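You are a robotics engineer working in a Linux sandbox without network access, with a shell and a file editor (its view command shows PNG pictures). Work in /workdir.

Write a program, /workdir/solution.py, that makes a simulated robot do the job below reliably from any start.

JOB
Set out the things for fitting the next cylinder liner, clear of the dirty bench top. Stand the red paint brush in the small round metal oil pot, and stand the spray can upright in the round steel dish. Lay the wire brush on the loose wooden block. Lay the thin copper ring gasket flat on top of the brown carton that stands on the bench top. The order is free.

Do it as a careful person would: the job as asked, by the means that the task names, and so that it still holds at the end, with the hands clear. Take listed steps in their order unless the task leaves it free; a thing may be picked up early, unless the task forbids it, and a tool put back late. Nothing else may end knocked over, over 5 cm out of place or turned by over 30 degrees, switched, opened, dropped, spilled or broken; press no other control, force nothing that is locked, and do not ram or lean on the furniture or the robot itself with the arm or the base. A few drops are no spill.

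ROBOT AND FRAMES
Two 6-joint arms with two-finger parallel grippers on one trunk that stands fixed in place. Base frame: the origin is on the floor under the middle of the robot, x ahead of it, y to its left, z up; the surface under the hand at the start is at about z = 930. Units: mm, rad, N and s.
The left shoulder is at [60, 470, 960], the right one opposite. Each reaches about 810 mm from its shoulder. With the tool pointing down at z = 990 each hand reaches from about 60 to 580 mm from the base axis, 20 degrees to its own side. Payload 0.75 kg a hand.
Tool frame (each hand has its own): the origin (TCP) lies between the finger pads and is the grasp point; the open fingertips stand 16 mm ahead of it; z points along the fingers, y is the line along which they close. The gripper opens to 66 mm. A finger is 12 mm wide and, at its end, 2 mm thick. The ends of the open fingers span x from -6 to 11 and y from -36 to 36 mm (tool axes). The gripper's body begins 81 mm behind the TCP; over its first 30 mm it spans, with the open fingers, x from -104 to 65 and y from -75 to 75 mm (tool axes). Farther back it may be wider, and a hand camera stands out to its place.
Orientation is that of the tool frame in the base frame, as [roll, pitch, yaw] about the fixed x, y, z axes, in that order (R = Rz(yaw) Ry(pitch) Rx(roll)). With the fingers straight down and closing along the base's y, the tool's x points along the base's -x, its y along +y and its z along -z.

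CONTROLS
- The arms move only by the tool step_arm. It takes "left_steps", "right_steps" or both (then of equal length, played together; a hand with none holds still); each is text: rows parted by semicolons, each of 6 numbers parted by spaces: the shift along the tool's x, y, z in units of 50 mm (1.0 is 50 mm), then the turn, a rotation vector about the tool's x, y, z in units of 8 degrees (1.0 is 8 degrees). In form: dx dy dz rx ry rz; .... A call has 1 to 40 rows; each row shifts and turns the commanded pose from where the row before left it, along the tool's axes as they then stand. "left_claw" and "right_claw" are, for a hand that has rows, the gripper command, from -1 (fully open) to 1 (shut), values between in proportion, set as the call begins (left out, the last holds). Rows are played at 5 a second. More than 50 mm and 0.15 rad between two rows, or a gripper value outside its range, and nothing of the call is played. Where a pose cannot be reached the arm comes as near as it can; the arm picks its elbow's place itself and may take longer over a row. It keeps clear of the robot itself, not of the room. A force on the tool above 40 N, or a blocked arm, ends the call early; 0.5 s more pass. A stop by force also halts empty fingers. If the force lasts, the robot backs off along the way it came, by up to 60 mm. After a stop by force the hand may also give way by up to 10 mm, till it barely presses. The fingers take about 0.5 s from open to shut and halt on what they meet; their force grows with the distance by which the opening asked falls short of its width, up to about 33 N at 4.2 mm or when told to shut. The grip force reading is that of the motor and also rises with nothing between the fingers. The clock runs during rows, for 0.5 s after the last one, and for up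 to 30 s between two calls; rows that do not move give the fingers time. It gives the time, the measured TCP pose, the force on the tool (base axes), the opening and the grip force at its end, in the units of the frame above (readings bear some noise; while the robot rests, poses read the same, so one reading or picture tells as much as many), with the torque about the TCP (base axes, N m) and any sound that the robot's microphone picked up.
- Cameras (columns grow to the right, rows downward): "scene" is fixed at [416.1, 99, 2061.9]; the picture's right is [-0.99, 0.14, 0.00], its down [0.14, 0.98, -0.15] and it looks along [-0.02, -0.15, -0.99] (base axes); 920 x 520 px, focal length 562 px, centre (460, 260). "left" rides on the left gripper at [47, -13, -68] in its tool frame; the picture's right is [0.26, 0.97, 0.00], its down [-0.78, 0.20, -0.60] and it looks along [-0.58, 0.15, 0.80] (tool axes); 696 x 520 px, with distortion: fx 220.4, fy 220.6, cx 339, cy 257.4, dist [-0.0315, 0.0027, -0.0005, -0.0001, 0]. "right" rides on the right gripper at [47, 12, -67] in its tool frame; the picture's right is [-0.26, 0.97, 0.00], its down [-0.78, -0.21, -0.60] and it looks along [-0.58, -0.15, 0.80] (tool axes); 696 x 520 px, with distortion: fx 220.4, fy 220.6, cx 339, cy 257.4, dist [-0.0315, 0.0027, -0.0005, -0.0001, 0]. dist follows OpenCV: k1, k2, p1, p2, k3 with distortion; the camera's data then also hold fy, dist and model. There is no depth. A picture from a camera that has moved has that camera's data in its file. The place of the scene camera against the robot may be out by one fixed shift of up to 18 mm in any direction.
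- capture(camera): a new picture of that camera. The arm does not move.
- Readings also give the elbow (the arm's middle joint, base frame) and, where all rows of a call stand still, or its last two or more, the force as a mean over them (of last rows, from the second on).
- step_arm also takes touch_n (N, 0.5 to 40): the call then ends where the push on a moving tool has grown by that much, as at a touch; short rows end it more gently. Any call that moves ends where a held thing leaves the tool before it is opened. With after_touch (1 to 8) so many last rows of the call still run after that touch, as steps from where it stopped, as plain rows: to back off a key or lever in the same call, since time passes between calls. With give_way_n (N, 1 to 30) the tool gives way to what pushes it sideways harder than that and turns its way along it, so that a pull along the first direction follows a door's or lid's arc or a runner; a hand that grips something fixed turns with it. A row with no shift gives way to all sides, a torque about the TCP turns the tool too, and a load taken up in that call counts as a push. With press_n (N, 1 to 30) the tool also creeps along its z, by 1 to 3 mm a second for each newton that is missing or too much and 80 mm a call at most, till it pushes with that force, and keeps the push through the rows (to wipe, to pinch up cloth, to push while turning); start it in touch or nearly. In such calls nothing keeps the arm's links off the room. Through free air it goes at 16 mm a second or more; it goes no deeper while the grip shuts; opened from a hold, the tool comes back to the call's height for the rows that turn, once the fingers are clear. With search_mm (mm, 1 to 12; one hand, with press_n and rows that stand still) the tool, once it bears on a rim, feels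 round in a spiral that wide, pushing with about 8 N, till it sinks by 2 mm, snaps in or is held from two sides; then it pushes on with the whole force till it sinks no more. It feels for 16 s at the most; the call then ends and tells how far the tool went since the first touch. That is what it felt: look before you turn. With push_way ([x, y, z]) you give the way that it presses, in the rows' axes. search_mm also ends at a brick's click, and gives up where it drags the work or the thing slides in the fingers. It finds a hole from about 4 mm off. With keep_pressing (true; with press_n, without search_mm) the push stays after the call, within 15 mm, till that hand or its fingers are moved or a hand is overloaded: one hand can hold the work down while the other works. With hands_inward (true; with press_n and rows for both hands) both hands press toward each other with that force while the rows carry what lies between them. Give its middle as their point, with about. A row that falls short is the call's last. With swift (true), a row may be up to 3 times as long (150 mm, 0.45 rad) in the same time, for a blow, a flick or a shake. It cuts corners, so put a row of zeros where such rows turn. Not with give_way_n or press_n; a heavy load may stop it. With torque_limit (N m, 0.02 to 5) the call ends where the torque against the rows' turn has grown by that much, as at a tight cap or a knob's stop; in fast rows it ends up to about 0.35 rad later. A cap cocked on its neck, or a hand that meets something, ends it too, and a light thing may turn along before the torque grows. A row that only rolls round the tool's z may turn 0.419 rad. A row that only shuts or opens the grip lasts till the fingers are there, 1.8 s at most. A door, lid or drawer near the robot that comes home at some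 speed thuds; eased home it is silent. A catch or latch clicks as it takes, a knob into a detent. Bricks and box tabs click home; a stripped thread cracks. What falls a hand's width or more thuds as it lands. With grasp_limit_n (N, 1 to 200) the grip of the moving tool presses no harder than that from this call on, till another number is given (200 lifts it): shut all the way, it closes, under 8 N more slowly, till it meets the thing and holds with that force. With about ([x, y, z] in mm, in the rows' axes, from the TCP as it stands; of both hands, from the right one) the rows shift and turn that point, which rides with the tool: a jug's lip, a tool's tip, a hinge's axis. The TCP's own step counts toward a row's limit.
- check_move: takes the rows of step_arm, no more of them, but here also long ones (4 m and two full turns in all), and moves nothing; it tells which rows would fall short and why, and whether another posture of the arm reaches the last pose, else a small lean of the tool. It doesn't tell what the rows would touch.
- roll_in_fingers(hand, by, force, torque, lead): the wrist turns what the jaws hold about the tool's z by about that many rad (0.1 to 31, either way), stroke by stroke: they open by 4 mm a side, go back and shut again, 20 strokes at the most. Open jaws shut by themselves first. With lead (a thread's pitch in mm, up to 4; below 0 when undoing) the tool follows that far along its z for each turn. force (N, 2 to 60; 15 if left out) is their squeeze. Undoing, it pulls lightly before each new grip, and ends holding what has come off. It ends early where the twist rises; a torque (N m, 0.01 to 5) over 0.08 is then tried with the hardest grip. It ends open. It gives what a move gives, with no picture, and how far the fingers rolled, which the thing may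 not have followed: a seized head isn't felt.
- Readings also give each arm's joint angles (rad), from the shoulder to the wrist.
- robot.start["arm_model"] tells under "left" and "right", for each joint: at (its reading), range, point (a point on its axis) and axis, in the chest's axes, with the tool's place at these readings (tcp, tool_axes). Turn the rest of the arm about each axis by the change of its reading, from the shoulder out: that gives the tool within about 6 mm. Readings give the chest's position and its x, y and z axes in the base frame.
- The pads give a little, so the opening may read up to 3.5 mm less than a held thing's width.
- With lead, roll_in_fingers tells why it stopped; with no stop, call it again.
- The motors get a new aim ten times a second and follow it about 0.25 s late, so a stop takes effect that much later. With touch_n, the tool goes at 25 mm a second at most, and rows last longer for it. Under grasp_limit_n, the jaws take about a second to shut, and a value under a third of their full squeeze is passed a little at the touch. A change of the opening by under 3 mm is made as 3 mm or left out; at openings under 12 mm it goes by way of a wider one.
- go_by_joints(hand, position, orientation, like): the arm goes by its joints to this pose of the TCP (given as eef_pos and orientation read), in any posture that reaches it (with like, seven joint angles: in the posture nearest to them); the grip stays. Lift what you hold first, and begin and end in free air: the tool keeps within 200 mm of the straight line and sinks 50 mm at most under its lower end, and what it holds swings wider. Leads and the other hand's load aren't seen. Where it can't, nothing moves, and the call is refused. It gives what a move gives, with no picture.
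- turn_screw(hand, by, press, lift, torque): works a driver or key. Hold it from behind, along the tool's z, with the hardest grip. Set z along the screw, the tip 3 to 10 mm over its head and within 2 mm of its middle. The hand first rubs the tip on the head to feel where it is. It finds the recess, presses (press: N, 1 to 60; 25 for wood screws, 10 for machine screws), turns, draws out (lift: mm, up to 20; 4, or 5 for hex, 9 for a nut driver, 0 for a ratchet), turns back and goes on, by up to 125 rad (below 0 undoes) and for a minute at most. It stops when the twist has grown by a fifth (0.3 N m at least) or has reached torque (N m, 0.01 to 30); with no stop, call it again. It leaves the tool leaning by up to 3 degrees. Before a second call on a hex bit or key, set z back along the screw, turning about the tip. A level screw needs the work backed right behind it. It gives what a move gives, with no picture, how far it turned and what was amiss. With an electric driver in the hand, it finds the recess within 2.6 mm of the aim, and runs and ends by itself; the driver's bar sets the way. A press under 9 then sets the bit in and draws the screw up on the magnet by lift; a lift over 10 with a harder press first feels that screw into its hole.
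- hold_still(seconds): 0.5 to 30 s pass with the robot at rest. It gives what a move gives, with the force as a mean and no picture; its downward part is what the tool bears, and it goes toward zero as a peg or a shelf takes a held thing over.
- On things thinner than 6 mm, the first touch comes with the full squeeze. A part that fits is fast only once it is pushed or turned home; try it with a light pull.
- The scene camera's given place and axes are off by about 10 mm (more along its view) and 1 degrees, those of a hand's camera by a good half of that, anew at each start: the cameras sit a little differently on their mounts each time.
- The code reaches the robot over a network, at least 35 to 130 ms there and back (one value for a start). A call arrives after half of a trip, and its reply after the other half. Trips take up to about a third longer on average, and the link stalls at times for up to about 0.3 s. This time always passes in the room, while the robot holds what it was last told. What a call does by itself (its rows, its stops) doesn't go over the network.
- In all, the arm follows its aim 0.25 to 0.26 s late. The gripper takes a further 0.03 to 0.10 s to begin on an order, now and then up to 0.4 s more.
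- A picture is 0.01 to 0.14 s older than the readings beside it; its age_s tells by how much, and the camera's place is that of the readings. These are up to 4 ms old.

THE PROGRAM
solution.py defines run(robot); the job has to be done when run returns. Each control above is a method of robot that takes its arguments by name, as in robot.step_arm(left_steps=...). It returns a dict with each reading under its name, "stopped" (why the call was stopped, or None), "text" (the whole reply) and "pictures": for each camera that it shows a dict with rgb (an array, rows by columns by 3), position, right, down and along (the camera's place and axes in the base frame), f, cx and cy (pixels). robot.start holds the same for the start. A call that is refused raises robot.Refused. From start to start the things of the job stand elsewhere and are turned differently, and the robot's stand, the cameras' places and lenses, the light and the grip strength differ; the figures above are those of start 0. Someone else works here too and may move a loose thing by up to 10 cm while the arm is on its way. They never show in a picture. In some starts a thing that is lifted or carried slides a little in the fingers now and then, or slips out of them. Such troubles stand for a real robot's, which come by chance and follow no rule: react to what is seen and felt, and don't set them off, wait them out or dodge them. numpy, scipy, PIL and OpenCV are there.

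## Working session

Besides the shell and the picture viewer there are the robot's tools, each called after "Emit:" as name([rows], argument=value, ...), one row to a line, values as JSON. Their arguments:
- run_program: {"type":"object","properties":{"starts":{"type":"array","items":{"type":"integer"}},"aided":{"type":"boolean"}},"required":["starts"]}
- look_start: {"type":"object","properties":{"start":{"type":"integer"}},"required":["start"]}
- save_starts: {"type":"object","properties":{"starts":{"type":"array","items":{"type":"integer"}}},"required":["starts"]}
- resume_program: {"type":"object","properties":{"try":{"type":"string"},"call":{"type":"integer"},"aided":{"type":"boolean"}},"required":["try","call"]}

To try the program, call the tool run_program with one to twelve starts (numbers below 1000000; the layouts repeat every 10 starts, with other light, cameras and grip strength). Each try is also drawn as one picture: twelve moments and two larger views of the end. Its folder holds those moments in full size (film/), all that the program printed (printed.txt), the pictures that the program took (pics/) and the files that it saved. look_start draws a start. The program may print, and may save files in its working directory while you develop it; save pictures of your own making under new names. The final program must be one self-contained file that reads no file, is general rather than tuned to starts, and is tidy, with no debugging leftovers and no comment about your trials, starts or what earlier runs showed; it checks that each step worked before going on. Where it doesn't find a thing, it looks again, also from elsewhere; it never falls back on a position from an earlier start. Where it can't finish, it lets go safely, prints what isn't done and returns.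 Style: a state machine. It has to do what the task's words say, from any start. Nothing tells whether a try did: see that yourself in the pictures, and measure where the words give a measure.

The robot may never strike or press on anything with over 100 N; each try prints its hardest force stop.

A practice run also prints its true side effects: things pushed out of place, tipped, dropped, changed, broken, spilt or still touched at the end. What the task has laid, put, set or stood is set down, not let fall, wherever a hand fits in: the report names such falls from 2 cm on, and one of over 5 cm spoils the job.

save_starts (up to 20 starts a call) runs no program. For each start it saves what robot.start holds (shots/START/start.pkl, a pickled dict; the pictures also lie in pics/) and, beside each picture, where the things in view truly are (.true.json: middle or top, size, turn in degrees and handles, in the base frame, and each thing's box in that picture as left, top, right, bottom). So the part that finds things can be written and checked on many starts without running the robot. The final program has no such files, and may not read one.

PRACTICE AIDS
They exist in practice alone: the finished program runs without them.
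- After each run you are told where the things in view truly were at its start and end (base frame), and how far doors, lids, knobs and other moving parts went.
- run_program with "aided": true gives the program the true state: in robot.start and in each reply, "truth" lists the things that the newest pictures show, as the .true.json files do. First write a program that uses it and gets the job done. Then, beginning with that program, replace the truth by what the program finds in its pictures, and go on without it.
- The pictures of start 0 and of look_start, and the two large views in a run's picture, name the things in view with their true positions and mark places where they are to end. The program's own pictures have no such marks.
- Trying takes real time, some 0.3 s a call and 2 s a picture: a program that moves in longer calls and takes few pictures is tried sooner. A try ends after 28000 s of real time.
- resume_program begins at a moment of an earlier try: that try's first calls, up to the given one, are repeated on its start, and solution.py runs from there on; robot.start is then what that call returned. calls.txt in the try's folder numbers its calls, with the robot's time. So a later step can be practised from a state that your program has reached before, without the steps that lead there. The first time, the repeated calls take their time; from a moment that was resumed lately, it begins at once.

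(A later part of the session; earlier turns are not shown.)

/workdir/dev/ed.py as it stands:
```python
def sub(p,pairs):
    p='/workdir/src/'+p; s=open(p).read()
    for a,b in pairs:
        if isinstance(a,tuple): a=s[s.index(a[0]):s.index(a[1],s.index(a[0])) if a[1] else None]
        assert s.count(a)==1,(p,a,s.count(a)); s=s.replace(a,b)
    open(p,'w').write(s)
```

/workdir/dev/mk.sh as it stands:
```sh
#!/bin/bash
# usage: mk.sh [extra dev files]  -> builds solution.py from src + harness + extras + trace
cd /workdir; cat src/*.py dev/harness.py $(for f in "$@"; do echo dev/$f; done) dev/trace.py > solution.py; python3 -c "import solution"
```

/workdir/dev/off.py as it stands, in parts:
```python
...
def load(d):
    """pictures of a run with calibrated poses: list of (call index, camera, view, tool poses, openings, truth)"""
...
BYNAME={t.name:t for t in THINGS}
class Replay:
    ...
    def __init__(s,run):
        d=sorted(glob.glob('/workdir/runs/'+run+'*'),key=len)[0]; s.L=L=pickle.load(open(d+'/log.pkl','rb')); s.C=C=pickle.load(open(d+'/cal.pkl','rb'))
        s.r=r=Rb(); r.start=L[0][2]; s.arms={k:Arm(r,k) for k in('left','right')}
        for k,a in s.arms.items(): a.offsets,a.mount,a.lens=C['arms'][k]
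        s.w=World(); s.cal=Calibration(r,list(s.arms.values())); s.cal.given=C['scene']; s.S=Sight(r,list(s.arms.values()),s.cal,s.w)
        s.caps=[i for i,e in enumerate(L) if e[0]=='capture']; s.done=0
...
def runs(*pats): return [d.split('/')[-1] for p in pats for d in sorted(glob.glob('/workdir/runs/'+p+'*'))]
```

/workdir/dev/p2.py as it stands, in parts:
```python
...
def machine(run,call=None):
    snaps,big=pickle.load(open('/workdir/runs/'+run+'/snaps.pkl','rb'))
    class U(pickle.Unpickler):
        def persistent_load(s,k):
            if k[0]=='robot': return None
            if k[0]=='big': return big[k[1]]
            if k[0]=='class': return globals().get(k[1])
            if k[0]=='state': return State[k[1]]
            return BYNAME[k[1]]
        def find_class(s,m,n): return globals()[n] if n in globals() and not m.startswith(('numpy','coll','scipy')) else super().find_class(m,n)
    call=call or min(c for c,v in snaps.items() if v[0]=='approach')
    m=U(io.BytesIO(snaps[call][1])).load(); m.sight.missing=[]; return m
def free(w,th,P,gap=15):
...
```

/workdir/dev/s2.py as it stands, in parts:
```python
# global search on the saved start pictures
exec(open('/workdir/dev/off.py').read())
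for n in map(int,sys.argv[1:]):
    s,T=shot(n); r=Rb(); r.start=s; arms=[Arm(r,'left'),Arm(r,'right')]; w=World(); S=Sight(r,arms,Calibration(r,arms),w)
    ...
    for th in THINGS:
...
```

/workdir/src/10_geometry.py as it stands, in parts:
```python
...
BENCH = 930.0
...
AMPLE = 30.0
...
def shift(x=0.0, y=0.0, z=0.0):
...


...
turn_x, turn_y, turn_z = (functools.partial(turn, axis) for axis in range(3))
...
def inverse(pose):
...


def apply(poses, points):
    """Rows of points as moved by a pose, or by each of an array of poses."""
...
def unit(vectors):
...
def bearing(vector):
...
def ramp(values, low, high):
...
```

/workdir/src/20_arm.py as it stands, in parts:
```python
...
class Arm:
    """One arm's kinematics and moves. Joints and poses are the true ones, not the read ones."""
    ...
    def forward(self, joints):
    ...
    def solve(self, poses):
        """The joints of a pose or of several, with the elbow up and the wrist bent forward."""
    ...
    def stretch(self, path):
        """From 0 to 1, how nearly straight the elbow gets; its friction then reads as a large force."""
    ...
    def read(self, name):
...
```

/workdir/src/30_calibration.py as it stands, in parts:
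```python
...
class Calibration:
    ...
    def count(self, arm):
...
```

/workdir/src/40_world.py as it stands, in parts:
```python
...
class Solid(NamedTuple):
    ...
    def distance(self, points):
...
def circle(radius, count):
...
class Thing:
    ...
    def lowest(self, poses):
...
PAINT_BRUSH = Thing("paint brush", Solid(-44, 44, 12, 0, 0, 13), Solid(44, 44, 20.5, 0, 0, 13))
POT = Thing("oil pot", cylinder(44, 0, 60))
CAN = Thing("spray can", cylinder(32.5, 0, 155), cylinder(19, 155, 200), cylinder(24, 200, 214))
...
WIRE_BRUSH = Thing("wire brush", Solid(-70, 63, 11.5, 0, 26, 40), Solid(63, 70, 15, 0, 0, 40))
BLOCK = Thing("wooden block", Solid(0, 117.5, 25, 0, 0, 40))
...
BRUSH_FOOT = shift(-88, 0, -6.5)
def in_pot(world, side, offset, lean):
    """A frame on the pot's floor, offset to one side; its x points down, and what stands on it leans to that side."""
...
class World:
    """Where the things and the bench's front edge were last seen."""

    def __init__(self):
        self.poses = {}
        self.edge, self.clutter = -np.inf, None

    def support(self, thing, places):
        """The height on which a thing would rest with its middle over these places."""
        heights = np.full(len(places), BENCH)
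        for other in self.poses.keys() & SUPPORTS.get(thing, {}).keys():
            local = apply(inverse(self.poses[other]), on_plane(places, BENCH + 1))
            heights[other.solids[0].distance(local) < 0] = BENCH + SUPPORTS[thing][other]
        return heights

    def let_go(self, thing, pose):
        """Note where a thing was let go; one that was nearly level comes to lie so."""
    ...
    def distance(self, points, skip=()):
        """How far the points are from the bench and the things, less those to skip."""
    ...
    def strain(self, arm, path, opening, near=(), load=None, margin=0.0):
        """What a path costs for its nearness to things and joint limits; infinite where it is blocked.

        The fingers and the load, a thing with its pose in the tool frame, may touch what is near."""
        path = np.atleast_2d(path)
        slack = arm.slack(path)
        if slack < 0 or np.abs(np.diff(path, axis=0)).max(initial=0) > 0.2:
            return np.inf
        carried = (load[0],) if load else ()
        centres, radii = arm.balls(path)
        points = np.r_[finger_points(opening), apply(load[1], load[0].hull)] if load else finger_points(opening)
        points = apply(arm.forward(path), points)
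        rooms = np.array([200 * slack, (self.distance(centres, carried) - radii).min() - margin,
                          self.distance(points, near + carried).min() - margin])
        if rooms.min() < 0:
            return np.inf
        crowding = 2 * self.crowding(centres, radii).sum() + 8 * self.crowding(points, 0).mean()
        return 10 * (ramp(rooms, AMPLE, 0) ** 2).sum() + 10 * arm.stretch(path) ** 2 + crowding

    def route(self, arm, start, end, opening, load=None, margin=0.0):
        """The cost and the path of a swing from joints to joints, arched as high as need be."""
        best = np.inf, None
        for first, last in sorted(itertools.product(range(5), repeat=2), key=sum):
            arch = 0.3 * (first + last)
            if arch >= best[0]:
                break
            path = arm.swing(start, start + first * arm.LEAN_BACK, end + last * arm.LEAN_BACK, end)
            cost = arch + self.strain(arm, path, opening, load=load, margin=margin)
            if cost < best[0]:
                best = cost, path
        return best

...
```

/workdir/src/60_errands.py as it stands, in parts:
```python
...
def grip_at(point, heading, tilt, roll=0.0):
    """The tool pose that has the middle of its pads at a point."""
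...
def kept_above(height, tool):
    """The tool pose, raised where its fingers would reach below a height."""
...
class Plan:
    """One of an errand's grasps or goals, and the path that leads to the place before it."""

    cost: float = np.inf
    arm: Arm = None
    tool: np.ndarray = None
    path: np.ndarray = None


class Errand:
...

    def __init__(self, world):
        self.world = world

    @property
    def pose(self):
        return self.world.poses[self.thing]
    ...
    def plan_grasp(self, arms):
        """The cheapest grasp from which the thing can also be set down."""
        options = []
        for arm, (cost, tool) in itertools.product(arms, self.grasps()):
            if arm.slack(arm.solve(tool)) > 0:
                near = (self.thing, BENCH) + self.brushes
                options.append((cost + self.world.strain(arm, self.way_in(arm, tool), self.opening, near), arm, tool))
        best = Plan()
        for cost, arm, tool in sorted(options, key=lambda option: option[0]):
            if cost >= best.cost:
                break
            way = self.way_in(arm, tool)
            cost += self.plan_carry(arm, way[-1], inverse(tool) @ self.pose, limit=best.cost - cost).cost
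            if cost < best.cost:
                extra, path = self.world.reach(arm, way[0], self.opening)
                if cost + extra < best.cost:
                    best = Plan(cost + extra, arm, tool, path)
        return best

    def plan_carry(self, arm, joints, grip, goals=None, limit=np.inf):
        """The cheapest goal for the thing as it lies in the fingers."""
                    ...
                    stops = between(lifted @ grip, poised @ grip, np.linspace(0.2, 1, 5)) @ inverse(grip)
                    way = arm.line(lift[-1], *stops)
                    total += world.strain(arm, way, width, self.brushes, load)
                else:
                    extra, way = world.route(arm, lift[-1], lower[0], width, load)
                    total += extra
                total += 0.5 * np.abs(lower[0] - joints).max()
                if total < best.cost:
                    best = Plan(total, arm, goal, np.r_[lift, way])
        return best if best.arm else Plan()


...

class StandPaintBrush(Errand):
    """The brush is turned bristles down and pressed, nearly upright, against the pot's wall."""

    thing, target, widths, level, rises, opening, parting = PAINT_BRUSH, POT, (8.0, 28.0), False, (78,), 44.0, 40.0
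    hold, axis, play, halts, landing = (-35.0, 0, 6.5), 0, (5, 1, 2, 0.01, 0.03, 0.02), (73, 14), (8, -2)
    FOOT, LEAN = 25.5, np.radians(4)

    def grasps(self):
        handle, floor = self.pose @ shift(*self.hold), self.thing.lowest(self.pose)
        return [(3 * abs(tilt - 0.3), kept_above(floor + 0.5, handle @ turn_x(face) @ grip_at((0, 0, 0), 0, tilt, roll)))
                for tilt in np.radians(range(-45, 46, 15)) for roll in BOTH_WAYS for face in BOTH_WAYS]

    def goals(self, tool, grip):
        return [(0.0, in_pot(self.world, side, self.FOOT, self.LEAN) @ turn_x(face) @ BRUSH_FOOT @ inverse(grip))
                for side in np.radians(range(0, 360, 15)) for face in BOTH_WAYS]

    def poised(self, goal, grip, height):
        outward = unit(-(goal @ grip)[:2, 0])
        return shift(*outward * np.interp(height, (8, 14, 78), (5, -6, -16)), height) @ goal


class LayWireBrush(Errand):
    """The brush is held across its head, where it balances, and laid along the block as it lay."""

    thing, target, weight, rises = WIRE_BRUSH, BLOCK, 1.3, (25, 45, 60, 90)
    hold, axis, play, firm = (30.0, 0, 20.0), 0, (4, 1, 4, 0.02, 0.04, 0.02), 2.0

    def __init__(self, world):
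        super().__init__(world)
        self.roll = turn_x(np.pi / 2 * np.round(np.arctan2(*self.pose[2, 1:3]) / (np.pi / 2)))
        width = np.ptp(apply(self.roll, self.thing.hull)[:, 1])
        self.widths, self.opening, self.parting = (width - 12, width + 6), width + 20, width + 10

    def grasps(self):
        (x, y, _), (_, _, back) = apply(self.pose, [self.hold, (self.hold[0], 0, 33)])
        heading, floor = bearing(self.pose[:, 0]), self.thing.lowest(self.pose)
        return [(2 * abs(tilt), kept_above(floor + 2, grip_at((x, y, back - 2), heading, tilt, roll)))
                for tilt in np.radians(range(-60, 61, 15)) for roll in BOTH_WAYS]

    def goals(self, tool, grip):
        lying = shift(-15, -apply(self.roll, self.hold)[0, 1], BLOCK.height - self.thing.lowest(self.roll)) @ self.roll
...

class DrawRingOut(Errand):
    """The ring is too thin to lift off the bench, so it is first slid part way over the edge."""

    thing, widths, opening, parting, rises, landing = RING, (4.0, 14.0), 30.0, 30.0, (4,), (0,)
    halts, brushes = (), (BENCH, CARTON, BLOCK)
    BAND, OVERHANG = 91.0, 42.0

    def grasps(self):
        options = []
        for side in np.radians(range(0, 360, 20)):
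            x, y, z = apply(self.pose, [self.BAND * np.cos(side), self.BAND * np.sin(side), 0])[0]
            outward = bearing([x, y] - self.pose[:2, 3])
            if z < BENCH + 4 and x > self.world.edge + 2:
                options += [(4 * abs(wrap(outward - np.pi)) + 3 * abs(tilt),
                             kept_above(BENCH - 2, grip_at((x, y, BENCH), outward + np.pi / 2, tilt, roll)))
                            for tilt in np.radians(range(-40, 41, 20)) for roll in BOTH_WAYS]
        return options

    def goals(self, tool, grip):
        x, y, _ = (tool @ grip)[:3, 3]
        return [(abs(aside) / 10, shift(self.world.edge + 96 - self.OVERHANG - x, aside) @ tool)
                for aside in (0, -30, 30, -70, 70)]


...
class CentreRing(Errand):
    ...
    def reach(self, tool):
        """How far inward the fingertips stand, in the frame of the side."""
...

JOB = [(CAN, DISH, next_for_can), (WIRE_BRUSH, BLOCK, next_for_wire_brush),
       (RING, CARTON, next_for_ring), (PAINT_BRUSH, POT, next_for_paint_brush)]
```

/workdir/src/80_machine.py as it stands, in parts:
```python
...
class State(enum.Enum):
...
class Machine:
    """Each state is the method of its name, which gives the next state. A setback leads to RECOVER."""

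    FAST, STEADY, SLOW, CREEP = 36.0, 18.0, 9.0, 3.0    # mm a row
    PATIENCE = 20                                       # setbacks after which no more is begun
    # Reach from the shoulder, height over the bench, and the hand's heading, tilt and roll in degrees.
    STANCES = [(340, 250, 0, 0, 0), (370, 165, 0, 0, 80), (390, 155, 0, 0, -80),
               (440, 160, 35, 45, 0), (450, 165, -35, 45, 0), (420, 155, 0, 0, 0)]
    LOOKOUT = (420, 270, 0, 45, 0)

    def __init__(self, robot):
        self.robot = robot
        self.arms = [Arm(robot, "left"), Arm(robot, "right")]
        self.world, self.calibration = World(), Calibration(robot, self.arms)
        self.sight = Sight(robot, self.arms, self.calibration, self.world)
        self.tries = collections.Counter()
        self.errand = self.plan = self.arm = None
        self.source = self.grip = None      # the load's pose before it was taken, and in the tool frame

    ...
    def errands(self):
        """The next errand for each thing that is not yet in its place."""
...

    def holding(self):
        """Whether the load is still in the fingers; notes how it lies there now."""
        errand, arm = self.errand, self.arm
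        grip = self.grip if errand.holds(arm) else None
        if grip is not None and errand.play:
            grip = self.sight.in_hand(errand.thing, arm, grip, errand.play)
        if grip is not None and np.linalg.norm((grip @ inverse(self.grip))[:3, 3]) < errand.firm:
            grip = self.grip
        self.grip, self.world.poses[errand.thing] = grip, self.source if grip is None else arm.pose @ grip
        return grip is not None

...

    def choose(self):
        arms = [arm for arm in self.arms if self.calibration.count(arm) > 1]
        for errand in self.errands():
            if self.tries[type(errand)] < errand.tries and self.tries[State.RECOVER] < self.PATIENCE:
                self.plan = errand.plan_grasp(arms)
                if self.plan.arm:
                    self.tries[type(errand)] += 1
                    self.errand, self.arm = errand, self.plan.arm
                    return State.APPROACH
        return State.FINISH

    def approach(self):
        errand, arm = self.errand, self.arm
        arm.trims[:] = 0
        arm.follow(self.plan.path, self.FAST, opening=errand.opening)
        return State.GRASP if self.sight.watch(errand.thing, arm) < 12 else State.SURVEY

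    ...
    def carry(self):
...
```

```bash
cd /workdir && cat > /tmp/e.py <<'EOF'
exec(open('/workdir/dev/ed.py').read())
sub('40_world.py',[
('''    def __init__(self):
        self.poses = {}
''','''    GRAZE = 5.0     # how far the fingers may seem to reach into a thing, since its place is known no better

    def __init__(self, arms):
        self.poses, self.shoulders = {}, np.array([arm.shoulder for arm in arms])
'''),
('''                          self.distance(points, near + carried).min() - margin])
''','''                          self.distance(points, near + carried).min() - margin + self.GRAZE])
'''),
])
sub('60_errands.py',[
('''    def __init__(self, world):
        self.world = world

''','''    def __init__(self, world):
        self.world = world
        self.roll = turn_x(np.pi / 2 * np.round(np.arctan2(*self.pose[2, 1:3]) / (np.pi / 2)))

'''),
(('''class StandPaintBrush(Errand):''','''class DrawRingOut(Errand):'''),'''class StandPaintBrush(Errand):
    """The brush is turned bristles down and pressed, nearly upright, against the pot's wall."""

    thing, target, widths, level, rises, opening, parting = PAINT_BRUSH, POT, (8.0, 28.0), False, (78,), 44.0, 40.0
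    hold, axis, play, halts, landing = (-35.0, 0, 6.5), 0, (5, 1, 2, 0.01, 0.03, 0.02), (73, 14), (8, -2)
    asides, tilts = (0,), range(-45, 46, 15)
    FOOT, LEAN = 25.5, np.radians(4)

    def grasps(self):
        handle, floor = self.pose @ shift(*self.hold), self.thing.lowest(self.pose)
        return [(3 * abs(tilt - 0.3) + abs(aside) / 10,
                 kept_above(floor + 0.5, handle @ turn_x(face) @ grip_at((aside, 0, 0), 0, tilt, roll)))
                for aside in self.asides for tilt in np.radians(self.tilts) for roll in BOTH_WAYS for face in BOTH_WAYS]

    def goals(self, tool, grip):
        return [(0.0, in_pot(self.world, side, self.FOOT, self.LEAN) @ turn_x(face) @ BRUSH_FOOT @ inverse(grip))
                for side in np.radians(range(0, 360, 15)) for face in BOTH_WAYS]

    def poised(self, goal, grip, height):
        outward = unit(-(goal @ grip)[:2, 0])
        return shift(*outward * np.interp(height, (8, 14, 78), (5, -6, -16)), height) @ goal


class LayWireBrush(Errand):
    """The brush is held across its head, where it balances, and laid along the block as it lay."""

    thing, target, weight, rises, leans = WIRE_BRUSH, BLOCK, 1.3, (25, 45, 60, 90), (0,)
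    hold, axis, play, firm = (30.0, 0, 20.0), 0, (4, 1, 4, 0.02, 0.04, 0.02), 2.0

    def __init__(self, world):
        super().__init__(world)
        width = np.ptp(apply(self.roll, self.thing.hull)[:, 1])
        self.widths, self.opening, self.parting = (width - 12, width + 6), width + 20, width + 10

    def grasps(self):
        (x, y, _), (_, _, back) = apply(self.pose, [self.hold, (self.hold[0], 0, 33)])
        head, floor = shift(x, y, back - 2) @ turn_z(bearing(self.pose[:, 0])), self.thing.lowest(self.pose)
        return [(2 * abs(tilt) + 30 * abs(lean), kept_above(floor + 2, head @ turn_x(lean) @ grip_at((0, 0, 0), 0, tilt, roll)))
                for lean in self.leans for tilt in np.radians(range(-60, 61, 15)) for roll in BOTH_WAYS]

    def goals(self, tool, grip):
        lying = shift(-15, -apply(self.roll, self.hold)[0, 1], BLOCK.height - self.thing.lowest(self.roll)) @ self.roll
        return [(abs(aside) / 3, self.world.poses[BLOCK] @ turn_z(way) @ shift(y=aside) @ lying @ inverse(grip))
                for way in BOTH_WAYS for aside in (0, -4, 4, -8, 8)]


class Shifting(Errand):
    """Where no grasp leads to its goal, a thing is first moved toward the shoulder that is nearest to that goal."""

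    tries, level, rises, halts, landing = 3, True, (10, 45), (8,), (-1,)
    HANDY = 400.0

    def __init__(self, world):
        super().__init__(world)
        shoulder = min(world.shoulders, key=lambda place: np.linalg.norm(place - world.poses[self.target][:3, 3]))
        lying = shift(*self.pose[:2, 3], BENCH - self.thing.lowest(self.roll)) @ turn_z(bearing(self.pose[:, 0]))
        self.places = []
        for step, angle in itertools.product(np.r_[circle(70, 8), circle(130, 12), circle(190, 12)], (0, -0.7, 0.7)):
            place = shift(*step) @ lying @ turn_z(angle) @ self.roll
            outline = apply(place, self.thing.hull)
            room = min(world.distance(outline, (self.thing, BENCH)).min(), outline[:, 0].min() - world.edge + 15)
            if room > 25:
                cost = abs(np.linalg.norm(place[:3, 3] - shoulder) - self.HANDY) / 15 + 8 * ramp(room, 90, 25)
                self.places.append((cost + abs(angle), place))

    def goals(self, tool, grip):
        return [(cost, place @ inverse(grip)) for cost, place in self.places]

    def poised(self, goal, grip, height):
        return shift(z=height) @ goal


class ShiftPaintBrush(Shifting, StandPaintBrush):
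    asides, tilts = (0, -28), range(-60, 61, 15)


class ShiftWireBrush(Shifting, LayWireBrush):
    leans = (0, -0.3, 0.3)


'''),
('''        self.roll = turn_x(np.pi / 2 * np.round(np.arctan2(*self.pose[2, 1:3]) / (np.pi / 2)))

    @property''','''        self.roll = turn_x(np.pi / 2 * np.round(np.arctan2(*self.pose[2, 1:3]) / (np.pi / 2)))

    @property'''),
('''JOB = [(CAN''','''MAKESHIFTS = {StandPaintBrush: ShiftPaintBrush, LayWireBrush: ShiftWireBrush}
JOB = [(CAN'''),
])
sub('80_machine.py',[
('World(), Calibration','World(self.arms), Calibration'),
('''        for errand in self.errands():
            if self.tries[type(errand)] < errand.tries and self.tries[State.RECOVER] < self.PATIENCE:
''','''        errands = [errand for errand in self.errands() if self.tries[type(errand)] < errand.tries]
        errands += [MAKESHIFTS[type(errand)](self.world) for errand in errands if type(errand) in MAKESHIFTS]
        for errand in errands:
            if self.tries[type(errand)] < errand.tries and self.tries[State.RECOVER] < self.PATIENCE:
'''),
])
EOF
python3 /tmp/e.py && sed -i 's/s.w=World()/s.w=World(list(s.arms.values()))/' dev/off.py && sed -i 's/m.sight.missing=\[\]; return m/m.sight.missing=[]; m.world.shoulders=np.array([a.shoulder for a in m.arms]); return m/' dev/p2.py && grep -n "World()" dev/*.py
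cat > dev/p7.py <<'EOF'
# replan the saved failures
__name__='x'; exec(open('/workdir/dev/p2.py').read())
for f in sys.argv[1:]:
    poses,run=pickle.load(open(f,'rb')); kind=f.split('_')[-2]; m=machine(run); w=m.world; w.poses={BYNAME[k]:v for k,v in poses.items()}; th=globals()[kind].thing; m.tries.clear()
    line=''; allerr=m.errands; m.errands=lambda:[e for e in allerr() if e.thing is th and e.needed]; P=w.poses[th]; t=time.process_time()
    for step in range(5):
        if not m.errands() or m.choose() is not State.APPROACH: break
        e,p=m.errand,m.plan; grip=inverse(p.tool)@e.pose; c=e.plan_carry(p.arm,p.arm.solve(p.tool),grip); w.let_go(e.thing,c.tool@grip)
        line+=' %s/%s %.0f z%s->%s'%(type(e).__name__,p.arm.side[0],p.cost,p.tool[:3,2].round(1),w.poses[th][:2,3].round())
    print(f[10:-4],'FAIL' if m.errands() else 'ok',P[:2,3].round().tolist(),round(np.degrees(bearing(P[:,0]))),line,'cpu %.0f'%(time.process_time()-t),flush=True)
EOF
python3 dev/p7.py /tmp/fail_016*Brush_*.pkl > /tmp/a.txt 2>&1 & python3 dev/p7.py /tmp/fail_017*Brush_*.pkl; wait; cat /tmp/a.txt
```

```text
dev/plan0.py:5:    w=World()
dev/s2.py:4:    s,T=shot(n); r=Rb(); r.start=s; arms=[Arm(r,'left'),Arm(r,'right')]; w=World(); S=Sight(r,arms,Calibration(r,arms),w)
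dev/s3.py:5:    s,T=shot(n); r=Rb(); r.start=s; arms=[Arm(r,'left'),Arm(r,'right')]; w=World(); S=Sight(r,arms,Calibration(r,arms),w)
dev/s4.py:4:    s,T=shot(n); r=Rb(); r.start=s; r.capture=lambda camera:s; arms=[Arm(r,'left'),Arm(r,'right')]; w=World(); S=Sight(r,arms,Calibration(r,arms),w)
dev/s5.py:2:s,T=shot(0); r=Rb(); r.start=s; r.capture=lambda camera:s; arms=[Arm(r,'left'),Arm(r,'right')]; w=World(); S=Sight(r,arms,Calibration(r,arms),w)
dev/s6.py:5:r=Rb(); r.start=L[0][2]; w=World(); cal=Calibration(r,list(arms.values())); S=Sight(r,list(arms.values()),cal,w); cal.given=[o for o in O if o['cam']=='scene'][0]['view'].pose
dev/s7.py:7:    s,T=shot(n); r=Rb(); r.start=s; arms=[Arm(r,'left'),Arm(r,'right')]; w=World(); S=Sight(r,arms,Calibration(r,arms),w)
dev/s7.py:17:    r=Rb(); r.start=L[0][2]; w=World(); S=Sight(r,list(arms.values()),None,w); w.poses={th:G@truth_pose(o['truth'][TNAME[th]]) for th in THINGS}; w.edge=w.poses[CARTON][0,3]-320
dev/v3.py:6:    r=Rb(); r.start=L[0][2]; w=World(); S=Sight(r,list(arms.values()),None,w); w.poses={th:G@truth_pose(o['truth'][TNAME[th]]) for th in THINGS}; w.edge=w.poses[CARTON][0,3]-320
017_start31_LayWireBrush_1 ok [677.0, 376.0] 111  ShiftWireBrush/l 71 z[ 0.4 -0.1 -0.9]->[487. 376.] LayWireBrush/l 18 z[ 0.2 -0.5 -0.9]->[615. 171.] cpu 4
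017_start31_LayWireBrush_2 ok [689.0, 377.0] 118  ShiftWireBrush/l 70 z[ 0.4 -0.1 -0.9]->[499. 377.] LayWireBrush/l 18 z[ 0.2 -0.4 -0.9]->[615. 171.] cpu 4
017_start31_LayWireBrush_3 ok [677.0, 358.0] 106  ShiftWireBrush/l 60 z[ 0.3 -0.2 -0.9]->[487. 358.] LayWireBrush/l 18 z[ 0.4 -0.3 -0.9]->[615. 171.] cpu 3
017_start31_StandPaintBrush_0 ok [453.0, -41.0] 152  ShiftPaintBrush/l 38 z[ 0.6 -0.3 -0.7]->[404.   9.] StandPaintBrush/r 4 z[-0.2  0.5 -0.9]->[ 591. -136.] cpu 2
017_start31_StandPaintBrush_1 ok [442.0, -39.0] 154  ShiftPaintBrush/r 35 z[ 0.6 -0.3 -0.7]->[ 442. -229.] StandPaintBrush/r 2 z[-0.1  0.2 -1. ]->[ 654. -129.] cpu 2
017_start32_StandPaintBrush_5 ok [383.0, -148.0] 110  StandPaintBrush/r 35 z[-0.  0. -1.]->[612. -25.] cpu 1
017_start34_StandPaintBrush_2 ok [417.0, -35.0] -119  ShiftPaintBrush/r 11 z[ 0.2  0.4 -0.9]->[ 322. -199.] StandPaintBrush/r 2 z[ 0.  -0.3 -1. ]->[568. -11.] cpu 2
017_start34_StandPaintBrush_3 ok [382.0, -3.0] -107  StandPaintBrush/l 39 z[-0.1 -0.2 -1. ]->[507. -15.] cpu 1
017_start34_StandPaintBrush_4 ok [382.0, -11.0] -113  ShiftPaintBrush/r 11 z[ 0.2  0.5 -0.9]->[ 317. -124.] StandPaintBrush/r 2 z[-0. -0. -1.]->[506. -21.] cpu 1
017_start36_LayWireBrush_0 ok [647.0, 375.0] -78  ShiftWireBrush/l 16 z[ 0.3 -0.2 -0.9]->[483. 470.] LayWireBrush/l 3 z[-0.1  0.5 -0.9]->[606. 205.] cpu 1
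016_start21_LayWireBrush_1 ok [657.0, 430.0] 109  ShiftWireBrush/l 46 z[ 0.4 -0.4 -0.8]->[467. 430.] LayWireBrush/l 18 z[ 0.2 -0.5 -0.9]->[614. 171.] cpu 4
016_start21_LayWireBrush_5 ok [666.0, 390.0] 101  ShiftWireBrush/l 71 z[ 0.3  0.1 -1. ]->[476. 390.] LayWireBrush/l 18 z[-0.2 -0.4 -0.9]->[614. 171.] cpu 5
016_start21_StandPaintBrush_0 ok [421.0, -39.0] 166  ShiftPaintBrush/r 16 z[ 0.5 -0.1 -0.9]->[ 421. -229.] StandPaintBrush/r 2 z[-0.2  0.2 -1. ]->[ 650. -120.] cpu 2
016_start21_StandPaintBrush_1 ok [450.0, -53.0] 157  ShiftPaintBrush/r 29 z[ 0.6 -0.3 -0.7]->[ 450. -243.] StandPaintBrush/r 3 z[-0.  0. -1.]->[ 589. -124.] cpu 1
016_start21_StandPaintBrush_3 ok [476.0, -74.0] 164  ShiftPaintBrush/r 21 z[ 0.5 -0.1 -0.9]->[ 411. -187.] StandPaintBrush/r 2 z[-0.1  0.2 -1. ]->[ 650. -120.] cpu 1
016_start21_StandPaintBrush_5 ok [458.0, -51.0] 162  ShiftPaintBrush/r 33 z[ 0.5 -0.2 -0.9]->[ 458. -181.] StandPaintBrush/r 15 z[-0. -0. -1.]->[ 589. -124.] cpu 1
016_start22_StandPaintBrush_5 ok [392.0, -120.0] 100  StandPaintBrush/r 33 z[-0.  0. -1.]->[613. -27.] cpu 1
016_start24_StandPaintBrush_5 ok [408.0, -49.0] -112  ShiftPaintBrush/r 10 z[ 0.2  0.5 -0.9]->[ 343. -162.] StandPaintBrush/r 3 z[-0. -0. -1.]->[509. -22.] cpu 2
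016_start26_LayWireBrush_0 ok [655.0, 449.0] -84  ShiftWireBrush/l 96 z[ 0.3 -0.2 -0.9]->[465. 449.] LayWireBrush/l 3 z[-0.1  0.5 -0.9]->[604. 205.] cpu 6
016_start26_LayWireBrush_3 ok [641.0, 483.0] -77  ShiftWireBrush/l 76 z[ 0.3  0.1 -1. ]->[451. 483.] LayWireBrush/l 3 z[-0.1  0.5 -0.9]->[604. 205.] cpu 6
016_start26_LayWireBrush_5 ok [655.0, 457.0] -74  ShiftWireBrush/l 93 z[ 0.3 -0.2 -0.9]->[465. 457.] LayWireBrush/l 3 z[-0.1  0.5 -0.9]->[604. 205.] cpu 5
```

```bash
cd /workdir && cat > /tmp/e.py <<'EOF'
exec(open('/workdir/dev/ed.py').read())
sub('40_world.py',[
(('''                          self.distance(points, near + carried).min() - margin + self.GRAZE])''','''    def route('''),
'''                          self.distance(points, near + carried).min() - margin])
        if (rooms < [0, 0, -self.GRAZE]).any():
            return np.inf
        nearness = 10 * (ramp(rooms, AMPLE, 0) ** 2).sum() + 15 * ramp(rooms[2], 0, -self.GRAZE)
        crowding = 2 * self.crowding(centres, radii).sum() + 8 * self.crowding(points, 0).mean()
        return nearness + crowding + 10 * arm.stretch(path) ** 2

'''),
])
sub('80_machine.py',[
(('''    def choose(self):''','''    def approach('''),'''    def choose(self):
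        for errand in self.errands():
            self.errand, self.plan = errand, self.planned(errand)
            if type(errand) in MAKESHIFTS and self.plan.cost > self.DETOUR and self.tries[type(errand)] < errand.tries:
                makeshift = MAKESHIFTS[type(errand)](self.world)
                plan = self.planned(makeshift)
                if plan.cost + self.DETOUR * (1 + self.tries[type(makeshift)]) < self.plan.cost:
                    self.errand, self.plan = makeshift, plan
            if self.plan.arm:
                self.tries[type(self.errand)] += 1
                self.arm = self.plan.arm
                return State.APPROACH
        return State.FINISH

'''),
('''    def holding(self):''','''    def planned(self, errand):
        if self.tries[type(errand)] >= errand.tries or self.tries[State.RECOVER] >= self.PATIENCE:
            return Plan()
        return errand.plan_grasp([arm for arm in self.arms if self.calibration.count(arm) > 1])

    def holding(self):'''),
('''    # Reach from the shoulder,''','''    DETOUR = 18.0                                       # the cost of setting a thing down and gripping it anew
    # Reach from the shoulder,'''),
])
EOF
python3 /tmp/e.py && sed -i 's/w=World();/w=World(arms);/' dev/s2.py
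python3 dev/p7.py /tmp/fail_016*Brush_*.pkl > /tmp/a.txt 2>&1 & python3 dev/p7.py /tmp/fail_017*Brush_*.pkl; wait; cat /tmp/a.txt;  python3 dev/p4.py 017/34::LayWireBrush | cut -c1-150 | tail -16; dev/mk.sh
```

```text
017_start31_LayWireBrush_1 ok [677.0, 376.0] 111  ShiftWireBrush/l 73 z[ 0.4 -0.1 -0.9]->[487. 376.] LayWireBrush/l 24 z[ 0.2 -0.5 -0.9]->[615. 171.] cpu 6
017_start31_LayWireBrush_2 ok [689.0, 377.0] 118  ShiftWireBrush/l 72 z[ 0.4 -0.1 -0.9]->[499. 377.] LayWireBrush/l 24 z[ 0.2 -0.4 -0.9]->[615. 171.] cpu 5
017_start31_LayWireBrush_3 ok [677.0, 358.0] 106  ShiftWireBrush/l 61 z[ 0.3 -0.2 -0.9]->[512. 453.] LayWireBrush/l 24 z[ 0.1 -0.5 -0.9]->[615. 171.] cpu 4
017_start31_StandPaintBrush_0 ok [453.0, -41.0] 152  ShiftPaintBrush/l 40 z[ 0.6 -0.3 -0.7]->[404.   9.] StandPaintBrush/r 5 z[-0.2  0.5 -0.9]->[ 591. -136.] cpu 2
017_start31_StandPaintBrush_1 ok [442.0, -39.0] 154  ShiftPaintBrush/r 36 z[ 0.6 -0.3 -0.7]->[ 442. -229.] StandPaintBrush/r 3 z[-0.1  0.2 -1. ]->[ 654. -129.] cpu 2
017_start32_StandPaintBrush_5 ok [383.0, -148.0] 110  ShiftPaintBrush/r 19 z[ 0.2 -0.5 -0.9]->[ 333. -198.] StandPaintBrush/r 25 z[-0.  0. -1.]->[612. -25.] cpu 3
017_start34_StandPaintBrush_2 ok [417.0, -35.0] -119  ShiftPaintBrush/r 14 z[ 0.2  0.4 -0.9]->[ 322. -199.] StandPaintBrush/r 3 z[ 0.  -0.3 -1. ]->[568. -11.] cpu 5
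017_start34_StandPaintBrush_3 ok [382.0, -3.0] -107  ShiftPaintBrush/r 12 z[ 0.1  0.5 -0.9]->[ 317. -116.] StandPaintBrush/r 3 z[-0. -0. -1.]->[506. -21.] cpu 2
017_start34_StandPaintBrush_4 ok [382.0, -11.0] -113  ShiftPaintBrush/r 13 z[ 0.2  0.5 -0.9]->[ 317. -124.] StandPaintBrush/r 3 z[-0. -0. -1.]->[506. -21.] cpu 1
017_start36_LayWireBrush_0 ok [647.0, 375.0] -78  ShiftWireBrush/l 18 z[ 0.3 -0.2 -0.9]->[483. 470.] LayWireBrush/l 3 z[-0.1  0.5 -0.9]->[606. 205.] cpu 1
016_start21_LayWireBrush_1 ok [657.0, 430.0] 109  ShiftWireBrush/l 46 z[ 0.4 -0.4 -0.8]->[467. 430.] LayWireBrush/l 24 z[ 0.2 -0.5 -0.9]->[614. 171.] cpu 5
016_start21_LayWireBrush_5 ok [666.0, 390.0] 101  ShiftWireBrush/l 71 z[ 0.3  0.1 -1. ]->[476. 390.] LayWireBrush/l 24 z[-0.2 -0.4 -0.9]->[614. 171.] cpu 6
016_start21_StandPaintBrush_0 ok [421.0, -39.0] 166  ShiftPaintBrush/r 18 z[ 0.5 -0.1 -0.9]->[ 421. -229.] StandPaintBrush/r 2 z[-0.2  0.2 -1. ]->[ 650. -120.] cpu 3
016_start21_StandPaintBrush_1 ok [450.0, -53.0] 157  ShiftPaintBrush/r 30 z[ 0.6 -0.3 -0.7]->[ 450. -243.] StandPaintBrush/r 4 z[-0.  0. -1.]->[ 588. -130.] cpu 2
016_start21_StandPaintBrush_3 ok [476.0, -74.0] 164  ShiftPaintBrush/r 24 z[ 0.5 -0.1 -0.9]->[ 411. -187.] StandPaintBrush/r 2 z[-0.1  0.2 -1. ]->[ 650. -120.] cpu 3
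016_start21_StandPaintBrush_5 ok [458.0, -51.0] 162  ShiftPaintBrush/r 35 z[ 0.5 -0.2 -0.9]->[ 458. -181.] StandPaintBrush/r 16 z[-0. -0. -1.]->[ 588. -130.] cpu 2
016_start22_StandPaintBrush_5 ok [392.0, -120.0] 100  ShiftPaintBrush/r 23 z[ 0.  -0.3 -1. ]->[ 327. -232.] StandPaintBrush/r 8 z[-0.   0.3 -1. ]->[552. -43.] cpu 4
016_start24_StandPaintBrush_5 ok [408.0, -49.0] -112  ShiftPaintBrush/r 12 z[ 0.2  0.5 -0.9]->[ 343. -162.] StandPaintBrush/r 4 z[-0. -0. -1.]->[509. -22.] cpu 3
016_start26_LayWireBrush_0 ok [655.0, 449.0] -84  ShiftWireBrush/l 96 z[ 0.3 -0.2 -0.9]->[465. 449.] LayWireBrush/l 4 z[-0.1  0.5 -0.9]->[604. 205.] cpu 6
016_start26_LayWireBrush_3 ok [641.0, 483.0] -77  ShiftWireBrush/l 78 z[ 0.3  0.1 -1. ]->[451. 483.] LayWireBrush/l 4 z[-0.1  0.5 -0.9]->[604. 205.] cpu 6
016_start26_LayWireBrush_5 ok [655.0, 457.0] -74  ShiftWireBrush/l 93 z[ 0.3 -0.2 -0.9]->[465. 457.] LayWireBrush/l 4 z[-0.1  0.5 -0.9]->[604. 205.] cpu 5
   left cost 1.6 slack 0.78/0.77 strain inf room -16 fingers 62 goal slacks [0.42 0.43] carry inf reach 0.4
   left cost 1.6 slack 0.79/0.77 strain inf room -4 fingers 56 goal slacks [0.43 0.44] carry 26.3 reach 0.0
   left cost 1.0 slack 0.86/0.79 strain 1.7 room 18 fingers 81 goal slacks [0.5  0.51] carry 20.6 reach 0.0
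   left cost 1.0 slack 0.87/0.79 strain 1.1 room 20 fingers 75 goal slacks [0.68 0.68] carry 20.7 reach 0.0
   left cost 0.5 slack 0.95/0.74 strain 0.0 room 46 fingers 96 goal slacks [0.3  0.31] carry 17.9 reach 0.0
   left cost 0.5 slack 0.95/0.74 strain 0.0 room 41 fingers 89 goal slacks [0.91 0.91] carry 17.9 reach 0.0
   left cost 0.0 slack 0.85/0.62 strain 0.0 room 57 fingers 110 goal slacks [0.56 0.56] carry 17.9 reach 0.0
   left cost 0.0 slack 0.84/0.62 strain 0.0 room 57 fingers 105 goal slacks [0.62 0.63] carry 17.9 reach 0.0
   left cost 0.5 slack 0.69/0.46 strain 0.0 room 41 fingers 120 goal slacks [0.82 0.82] carry 19.7 reach 0.0
   left cost 0.5 slack 0.69/0.46 strain 0.0 room 45 fingers 117 goal slacks [0.28 0.28] carry inf reach 0.0
   left cost 1.0 slack 0.52/0.29 strain 1.1 room 20 fingers 122 goal slacks [0.69 0.69] carry 22.5 reach 0.0
   left cost 1.0 slack 0.52/0.29 strain 4.0 room 11 fingers 121 goal slacks [0.44 0.45] carry inf reach 0.0
   left cost 1.6 slack 0.35/0.12 strain inf room -4 fingers 121 goal slacks [0.42 0.42] carry 29.9 reach 0.5
   left cost 1.6 slack 0.35/0.12 strain inf room -26 fingers 119 goal slacks [0.41 0.42] carry inf reach 0.5
   left cost 2.1 slack 0.19/-0.03 strain inf room -15 fingers 119 goal slacks [0.33 0.33] carry 73.7 reach inf
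   left cost 2.1 slack 0.19/-0.03 strain inf room -29 fingers 118 goal slacks [0.33 0.34] carry inf reach inf
```

```bash
cd /workdir && cat > /tmp/e.py <<'EOF'
exec(open('/workdir/dev/ed.py').read())
sub('60_errands.py',[
('''    path: np.ndarray = None
''','''    path: np.ndarray = None
    outcome: np.ndarray = None      # the pose in which the thing is left
'''),
('''            cost += self.plan_carry(arm, way[-1], inverse(tool) @ self.pose, limit=best.cost - cost).cost
            if cost < best.cost:
                extra, path = self.world.reach(arm, way[0], self.opening)
                if cost + extra < best.cost:
                    best = Plan(cost + extra, arm, tool, path)
''','''            carry = self.plan_carry(arm, way[-1], inverse(tool) @ self.pose, limit=best.cost - cost)
            if carry.arm:
                extra, path = self.world.reach(arm, way[0], self.opening)
                if cost + carry.cost + extra < best.cost:
                    best = Plan(cost + carry.cost + extra, arm, tool, path, carry.outcome)
'''),
('np.r_[lift, way])','np.r_[lift, way], goal @ grip)'),
])
sub('40_world.py',[
('''    def support(self, thing, places):''','''    def supposing(self, thing, pose):
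        world = copy.copy(self)
        world.poses = {**self.poses, thing: pose}
        return world

    def support(self, thing, places):'''),
])
sub('80_machine.py',[
(('''            if type(errand) in MAKESHIFTS and''','''            if self.plan.arm:
                self.tries[type(self'''),'''            if type(errand) in MAKESHIFTS and self.plan.cost > self.DETOUR and self.tries[type(errand)] < errand.tries:
                makeshift = MAKESHIFTS[type(errand)](self.world)
                first = self.planned(makeshift)
                if first.arm:
                    then = self.planned(type(errand)(self.world.supposing(errand.thing, first.outcome)))
                    if first.cost + self.DETOUR + then.cost <= self.plan.cost:
                        self.errand, self.plan = makeshift, first
'''),
('DETOUR = 18.0','DETOUR = 10.0'),
])
EOF
python3 /tmp/e.py; python3 dev/p7.py /tmp/fail_016*Paint*.pkl > /tmp/a.txt 2>&1 & python3 dev/p7.py /tmp/fail_017*Brush_*.pkl; wait; cat /tmp/a.txt; dev/mk.sh; awk '/== approach 75/,/== approach 100/' runs/017_start37/notes.txt | cut -c1-170
```

```text
017_start31_LayWireBrush_1 ok [677.0, 376.0] 111  ShiftWireBrush/l 73 z[ 0.4 -0.1 -0.9]->[487. 376.] LayWireBrush/l 24 z[ 0.2 -0.5 -0.9]->[615. 171.] cpu 7
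017_start31_LayWireBrush_2 ok [689.0, 377.0] 118  ShiftWireBrush/l 72 z[ 0.4 -0.1 -0.9]->[499. 377.] LayWireBrush/l 24 z[ 0.2 -0.4 -0.9]->[615. 171.] cpu 6
017_start31_LayWireBrush_3 ok [677.0, 358.0] 106  ShiftWireBrush/l 61 z[ 0.3 -0.2 -0.9]->[512. 453.] LayWireBrush/l 24 z[ 0.1 -0.5 -0.9]->[615. 171.] cpu 6
017_start31_StandPaintBrush_0 ok [453.0, -41.0] 152  ShiftPaintBrush/l 40 z[ 0.6 -0.3 -0.7]->[404.   9.] StandPaintBrush/r 5 z[-0.2  0.5 -0.9]->[ 591. -136.] cpu 3
017_start31_StandPaintBrush_1 ok [442.0, -39.0] 154  ShiftPaintBrush/r 36 z[ 0.6 -0.3 -0.7]->[ 442. -229.] StandPaintBrush/r 3 z[-0.1  0.2 -1. ]->[ 654. -129.] cpu 4
017_start32_StandPaintBrush_5 ok [383.0, -148.0] 110  StandPaintBrush/r 42 z[-0.  0. -1.]->[612. -25.] cpu 3
017_start34_StandPaintBrush_2 ok [417.0, -35.0] -119  ShiftPaintBrush/r 14 z[ 0.2  0.4 -0.9]->[ 322. -199.] StandPaintBrush/r 3 z[ 0.  -0.3 -1. ]->[568. -11.] cpu 8
017_start34_StandPaintBrush_3 ok [382.0, -3.0] -107  ShiftPaintBrush/r 12 z[ 0.1  0.5 -0.9]->[ 317. -116.] StandPaintBrush/r 3 z[-0. -0. -1.]->[506. -21.] cpu 3
017_start34_StandPaintBrush_4 ok [382.0, -11.0] -113  ShiftPaintBrush/r 13 z[ 0.2  0.5 -0.9]->[ 317. -124.] StandPaintBrush/r 3 z[-0. -0. -1.]->[506. -21.] cpu 1
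017_start36_LayWireBrush_0 ok [647.0, 375.0] -78  ShiftWireBrush/l 18 z[ 0.3 -0.2 -0.9]->[483. 470.] LayWireBrush/l 3 z[-0.1  0.5 -0.9]->[606. 205.] cpu 1
016_start21_StandPaintBrush_0 ok [421.0, -39.0] 166  ShiftPaintBrush/r 18 z[ 0.5 -0.1 -0.9]->[ 421. -229.] StandPaintBrush/r 2 z[-0.2  0.2 -1. ]->[ 650. -120.] cpu 4
016_start21_StandPaintBrush_1 ok [450.0, -53.0] 157  ShiftPaintBrush/r 30 z[ 0.6 -0.3 -0.7]->[ 450. -243.] StandPaintBrush/r 4 z[-0.  0. -1.]->[ 588. -130.] cpu 3
016_start21_StandPaintBrush_3 ok [476.0, -74.0] 164  ShiftPaintBrush/r 24 z[ 0.5 -0.1 -0.9]->[ 411. -187.] StandPaintBrush/r 2 z[-0.1  0.2 -1. ]->[ 650. -120.] cpu 4
016_start21_StandPaintBrush_5 ok [458.0, -51.0] 162  ShiftPaintBrush/r 35 z[ 0.5 -0.2 -0.9]->[ 458. -181.] StandPaintBrush/r 16 z[-0. -0. -1.]->[ 588. -130.] cpu 6
016_start22_StandPaintBrush_5 ok [392.0, -120.0] 100  ShiftPaintBrush/r 23 z[ 0.  -0.3 -1. ]->[ 327. -232.] StandPaintBrush/r 8 z[-0.   0.3 -1. ]->[552. -43.] cpu 6
016_start24_StandPaintBrush_5 ok [408.0, -49.0] -112  ShiftPaintBrush/r 12 z[ 0.2  0.5 -0.9]->[ 343. -162.] StandPaintBrush/r 4 z[-0. -0. -1.]->[509. -22.] cpu 5
== approach 75 LayWireBrush left
   76 l 25 t 178.5 [ 493.6  270.  1023.7] err [-1.2  2.4 -1.2] [-0.1  0.1  0.2] F [1.6, -0.8, 7.2] w 49.9 0.0  
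    find m 0.24 moved 1 wire brush [498, 269, 950] yaw 14 tilt 0  ERR [-1, 1, 0] true yaw 14.0 tilt 0 z [930.0, 970.0]
== grasp 78 LayWireBrush left
   79 l 9 t 182.2 [517.  273.7 981.9] err [-1.4 -0.7 -1.3] [ 0.1  0.2 -0.1] F [-1.8, -0.4, 4.8] w 49.9 0.1  
   80 l 5 t 183.8 [519.1 274.1 983.4] err [ 0.7 -0.3  0.1] [ 0.  -0.1 -0.1] F [-1.8, -0.1, 1.9] w 49.9 0.0  
    find m 0.25 moved 0 wire brush [498, 269, 950] yaw 14 tilt 0  ERR [-1, 1, 0] true yaw 14.0 tilt 0 z [930.0, 970.0]
   83 l 7 t 187.0 [529.  277.3 964. ] err [-0.1  0.3 -0.2] [ 0.  -0.1  0.2] F [-1.7, -0.2, 4.5] w 49.9 0.0  
   84 l 3 t 188.3 [529.  277.5 963.8] err [-0.1  0.5 -0.4] [ 0.  -0.1  0.2] F [-4.2, 1.3, 2.5] w 29.3 22.1  
== carry 84 LayWireBrush left
    find m 0.30 moved 0 wooden block [546, 121, 950] yaw 0 tilt 0  ERR [-4, 1, 0] true yaw 0.0 tilt 0 z [930.0, 970.0]
   87 l 29 t 195.8 [ 561.9  125.3 1029.4] err [-1.2  0.8  0.6] [0.1 0.  0.1] F [-19.9, 17.9, -10.0] w 29.3 21.5  
    in_hand expected wire brush [530, 125, 1016] yaw 0 tilt 0  ERR [0, 0, 0] true yaw 0.0 tilt 0 z [995.0, 1036.0]
    in_hand seen     wire brush [528, 126, 1012] yaw 0 tilt 0  ERR [-2, 1, -4] true yaw 0.0 tilt 0 z [995.0, 1036.0]
    find m 0.00 moved 0 wooden block [546, 121, 950] yaw 0 tilt 0  ERR [-4, 1, 0] true yaw 0.0 tilt 0 z [930.0, 970.0]
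    plan cost 28.4 cpu 2.1
== set_down 91 LayWireBrush left
   92 l 5 t 199.3 [ 566.5  125.3 1018.2] err [0.5 1.9 0.7] [-0.1  0.1  0. ] F [-17.7, 12.9, -6.5] w 29.3 22.3  
   93 l 5 t 200.9 [ 565.5  122.8 1016.5] err [-0.4 -0.6 -1. ] [-0.1  0.2 -0.2] F [-21.1, 19.2, -9.9] w 29.3 21.8  
    in_hand expected wire brush [531, 124, 999] yaw 0 tilt 0  ERR [-3, 1, -4] true yaw -1.0 tilt 1 z [982.0, 1025.0]
    in_hand seen     wire brush [531, 124, 999] yaw 0 tilt 0  ERR [-3, 1, -4] true yaw -1.0 tilt 1 z [982.0, 1025.0]
   96 l 8 t 204.0 [ 565.7  122.9 1009.4] err [-0.3 -0.5  3.9] [-0.  -0.3 -0.1] F [25.6, -20.5, 5.8] w 29.3 21.9  
== release 96 LayWireBrush left
   97 l 3 t 205.2 [ 564.9  123.3 1011.1] err [-1.1 -0.1  5.6] [-0.2 -0.5 -0.2] F [4.1, -2.9, -3.9] w 40.3 0.0  
   98 l 11 t 208.1 [ 530.9  123.8 1070. ] err [-0.6  0.8  3.6] [-0.3 -0.6 -0.1] F [2.8, -0.5, -5.8] w 40.3 0.1  
== survey 98 LayWireBrush left
   99 l 28 t 214.5 [ 160.5  693.3 1233.5] err [ 2.4  4.3 -1.5] [-0.2  0.2 -0.3] F [3.5, 4.7, 9.1] w 40.3 0.1  
    find m 0.04 moved 0 wooden block [546, 121, 950] yaw 0 tilt 0  ERR [-4, 1, 0] true yaw 0.0 tilt 0 z [930.0, 970.0]
    find m 0.20 moved 27 wire brush [532, 117, 990] yaw 8 tilt 0  ERR [-2, 0, 0] true yaw 8.0 tilt 0 z [970.0, 1010.0]
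== choose 100 NoneType left
    plan cost 1.1 cpu 0.4
== approach 100 DrawRingOut right
```

```bash
cd /workdir && cat > dev/d1.py <<'EOF'
# drop heights at release
exec(open('/workdir/dev/off.py').read())
FL={'StandCan':('spray can',944),'LayWireBrush':('wire brush',970),'StandPaintBrush':('paint brush',934),'LayRing':('copper gasket',1000)}
out=collections.defaultdict(list)
for run in runs(*sys.argv[1:]):
    L=pickle.load(open('/workdir/runs/'+run+'/log.pkl','rb')); T={}; last=None; z=None
    for i,(n,k,r) in enumerate(L):
        for t in r.get('truth',[]) or []: T[t['name']]=t
        mk=r.get('mark')
        if not mk or mk[1] not in FL: continue
        if 'in_hand' in r and mk[0]=='set_down': last=(T[FL[mk[1]][0]]['foot_top_z'][0],r['in_hand']['tool'][2,3]); zs=[]
        elif last and 'model' in r:
            zs.append((r['model']['pose'][2,3],r['model']['side'],r['model']['goal']))
            if mk[0]=='release':
                a=Arm(type('R',(),{'start':L[0][2]}),zs[-1][1]); g=a.forward(zs[-1][2])[2,3]
                out[mk[1]].append('%s: %.0f/%.0f aim %.0f el %.1f'%(run[9:],last[0]+zs[-2][0]-last[1]-FL[mk[1]][1],last[0]+zs[-1][0]-last[1]-FL[mk[1]][1],last[0]+g-last[1]-FL[mk[1]][1],zs[-1][2][2])); last=None
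for k,v in out.items(): print(k,' | '.join(v))
EOF
python3 dev/d1.py 016 017
```

```text
StandCan 21: -0/-4 aim -9 el 1.3 | 22: -0/-5 aim -2 el 1.6 | 24: -1/-12 aim -10 el 1.5 | 25: 1/-4 aim -8 el 1.2 | 26: -1/4 aim -6 el 1.0 | 27: 0/-8 aim -8 el 1.4 | 30: -1/-5 aim -11 el 1.3 | 31: 0/-5 aim -2 el 1.3 | 32: -1/-3 aim -4 el 1.6 | 33: -1/-9 aim -7 el 1.2 | 34: -0/-0 aim -8 el 1.5 | 35: -1/-7 aim -9 el 1.3 | 36: 2/-0 aim 1 el 1.2 | 37: -0/-7 aim -8 el 1.4 | 38: -0/3 aim -3 el 1.2 | 39: 0/-12 aim -10 el 1.4
LayWireBrush 21: -0/0 aim -5 el 0.9 | 22: -0/0 aim -1 el 1.5 | 24: -0/-1 aim -3 el 1.3 | 25: 2/0 aim -1 el 0.9 | 26: -1/-3 aim 0 el 0.9 | 27: 10/10 aim 1 el 0.7 | 30: 1/0 aim -0 el 1.2 | 31: 1/2 aim -0 el 0.9 | 32: 0/-1 aim 0 el 1.4 | 33: 0/-2 aim -1 el 1.7 | 35: -1/1 aim -2 el 0.8 | 36: 7/7 aim 7 el 0.9 | 37: 5/7 aim 1 el 0.8 | 38: -1/-2 aim -3 el 1.0 | 39: -1/-4 aim -1 el 1.4
LayRing 21: -9/-10 aim -10 el 1.4 | 22: -6/-8 aim -7 el 2.0 | 24: -4/-4 aim -5 el 1.5 | 25: -6/-7 aim -7 el 1.2 | 26: -11/-14 aim -9 el 1.4 | 27: -6/-6 aim -7 el 1.9 | 30: -5/-7 aim -4 el 1.2 | 31: -6/-8 aim -8 el 1.4 | 32: -4/-5 aim -5 el 2.0 | 33: -8/-8 aim -9 el 2.0 | 34: -9/-9 aim -9 el 2.1 | 35: -6/-7 aim -6 el 1.2 | 36: -10/-12 aim -10 el 1.4 | 37: -10/-10 aim -10 el 1.9 | 38: -6/-7 aim -7 el 1.2 | 39: -7/-9 aim -8 el 2.0
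StandPaintBrush 21: -1/-8 aim -6 el 1.3 | 22: -1/0 aim -5 el 1.1 | 24: -0/-1 aim -5 el 1.4 | 25: -0/-2 aim -4 el 1.4 | 26: 0/-1 aim -2 el 1.0 | 27: -0/-2 aim -5 el 1.3 | 30: -0/-5 aim -5 el 1.3 | 32: -1/-1 aim -4 el 1.5 | 33: -1/-1 aim -5 el 1.5 | 34: -1/-1 aim -6 el 1.4 | 35: -1/-4 aim -5 el 1.2 | 36: -1/-1 aim -4 el 1.3 | 37: -1/-1 aim -5 el 1.3 | 38: -1/-1 aim -6 el 1.3 | 39: -0/0 aim -6 el 1.3
```

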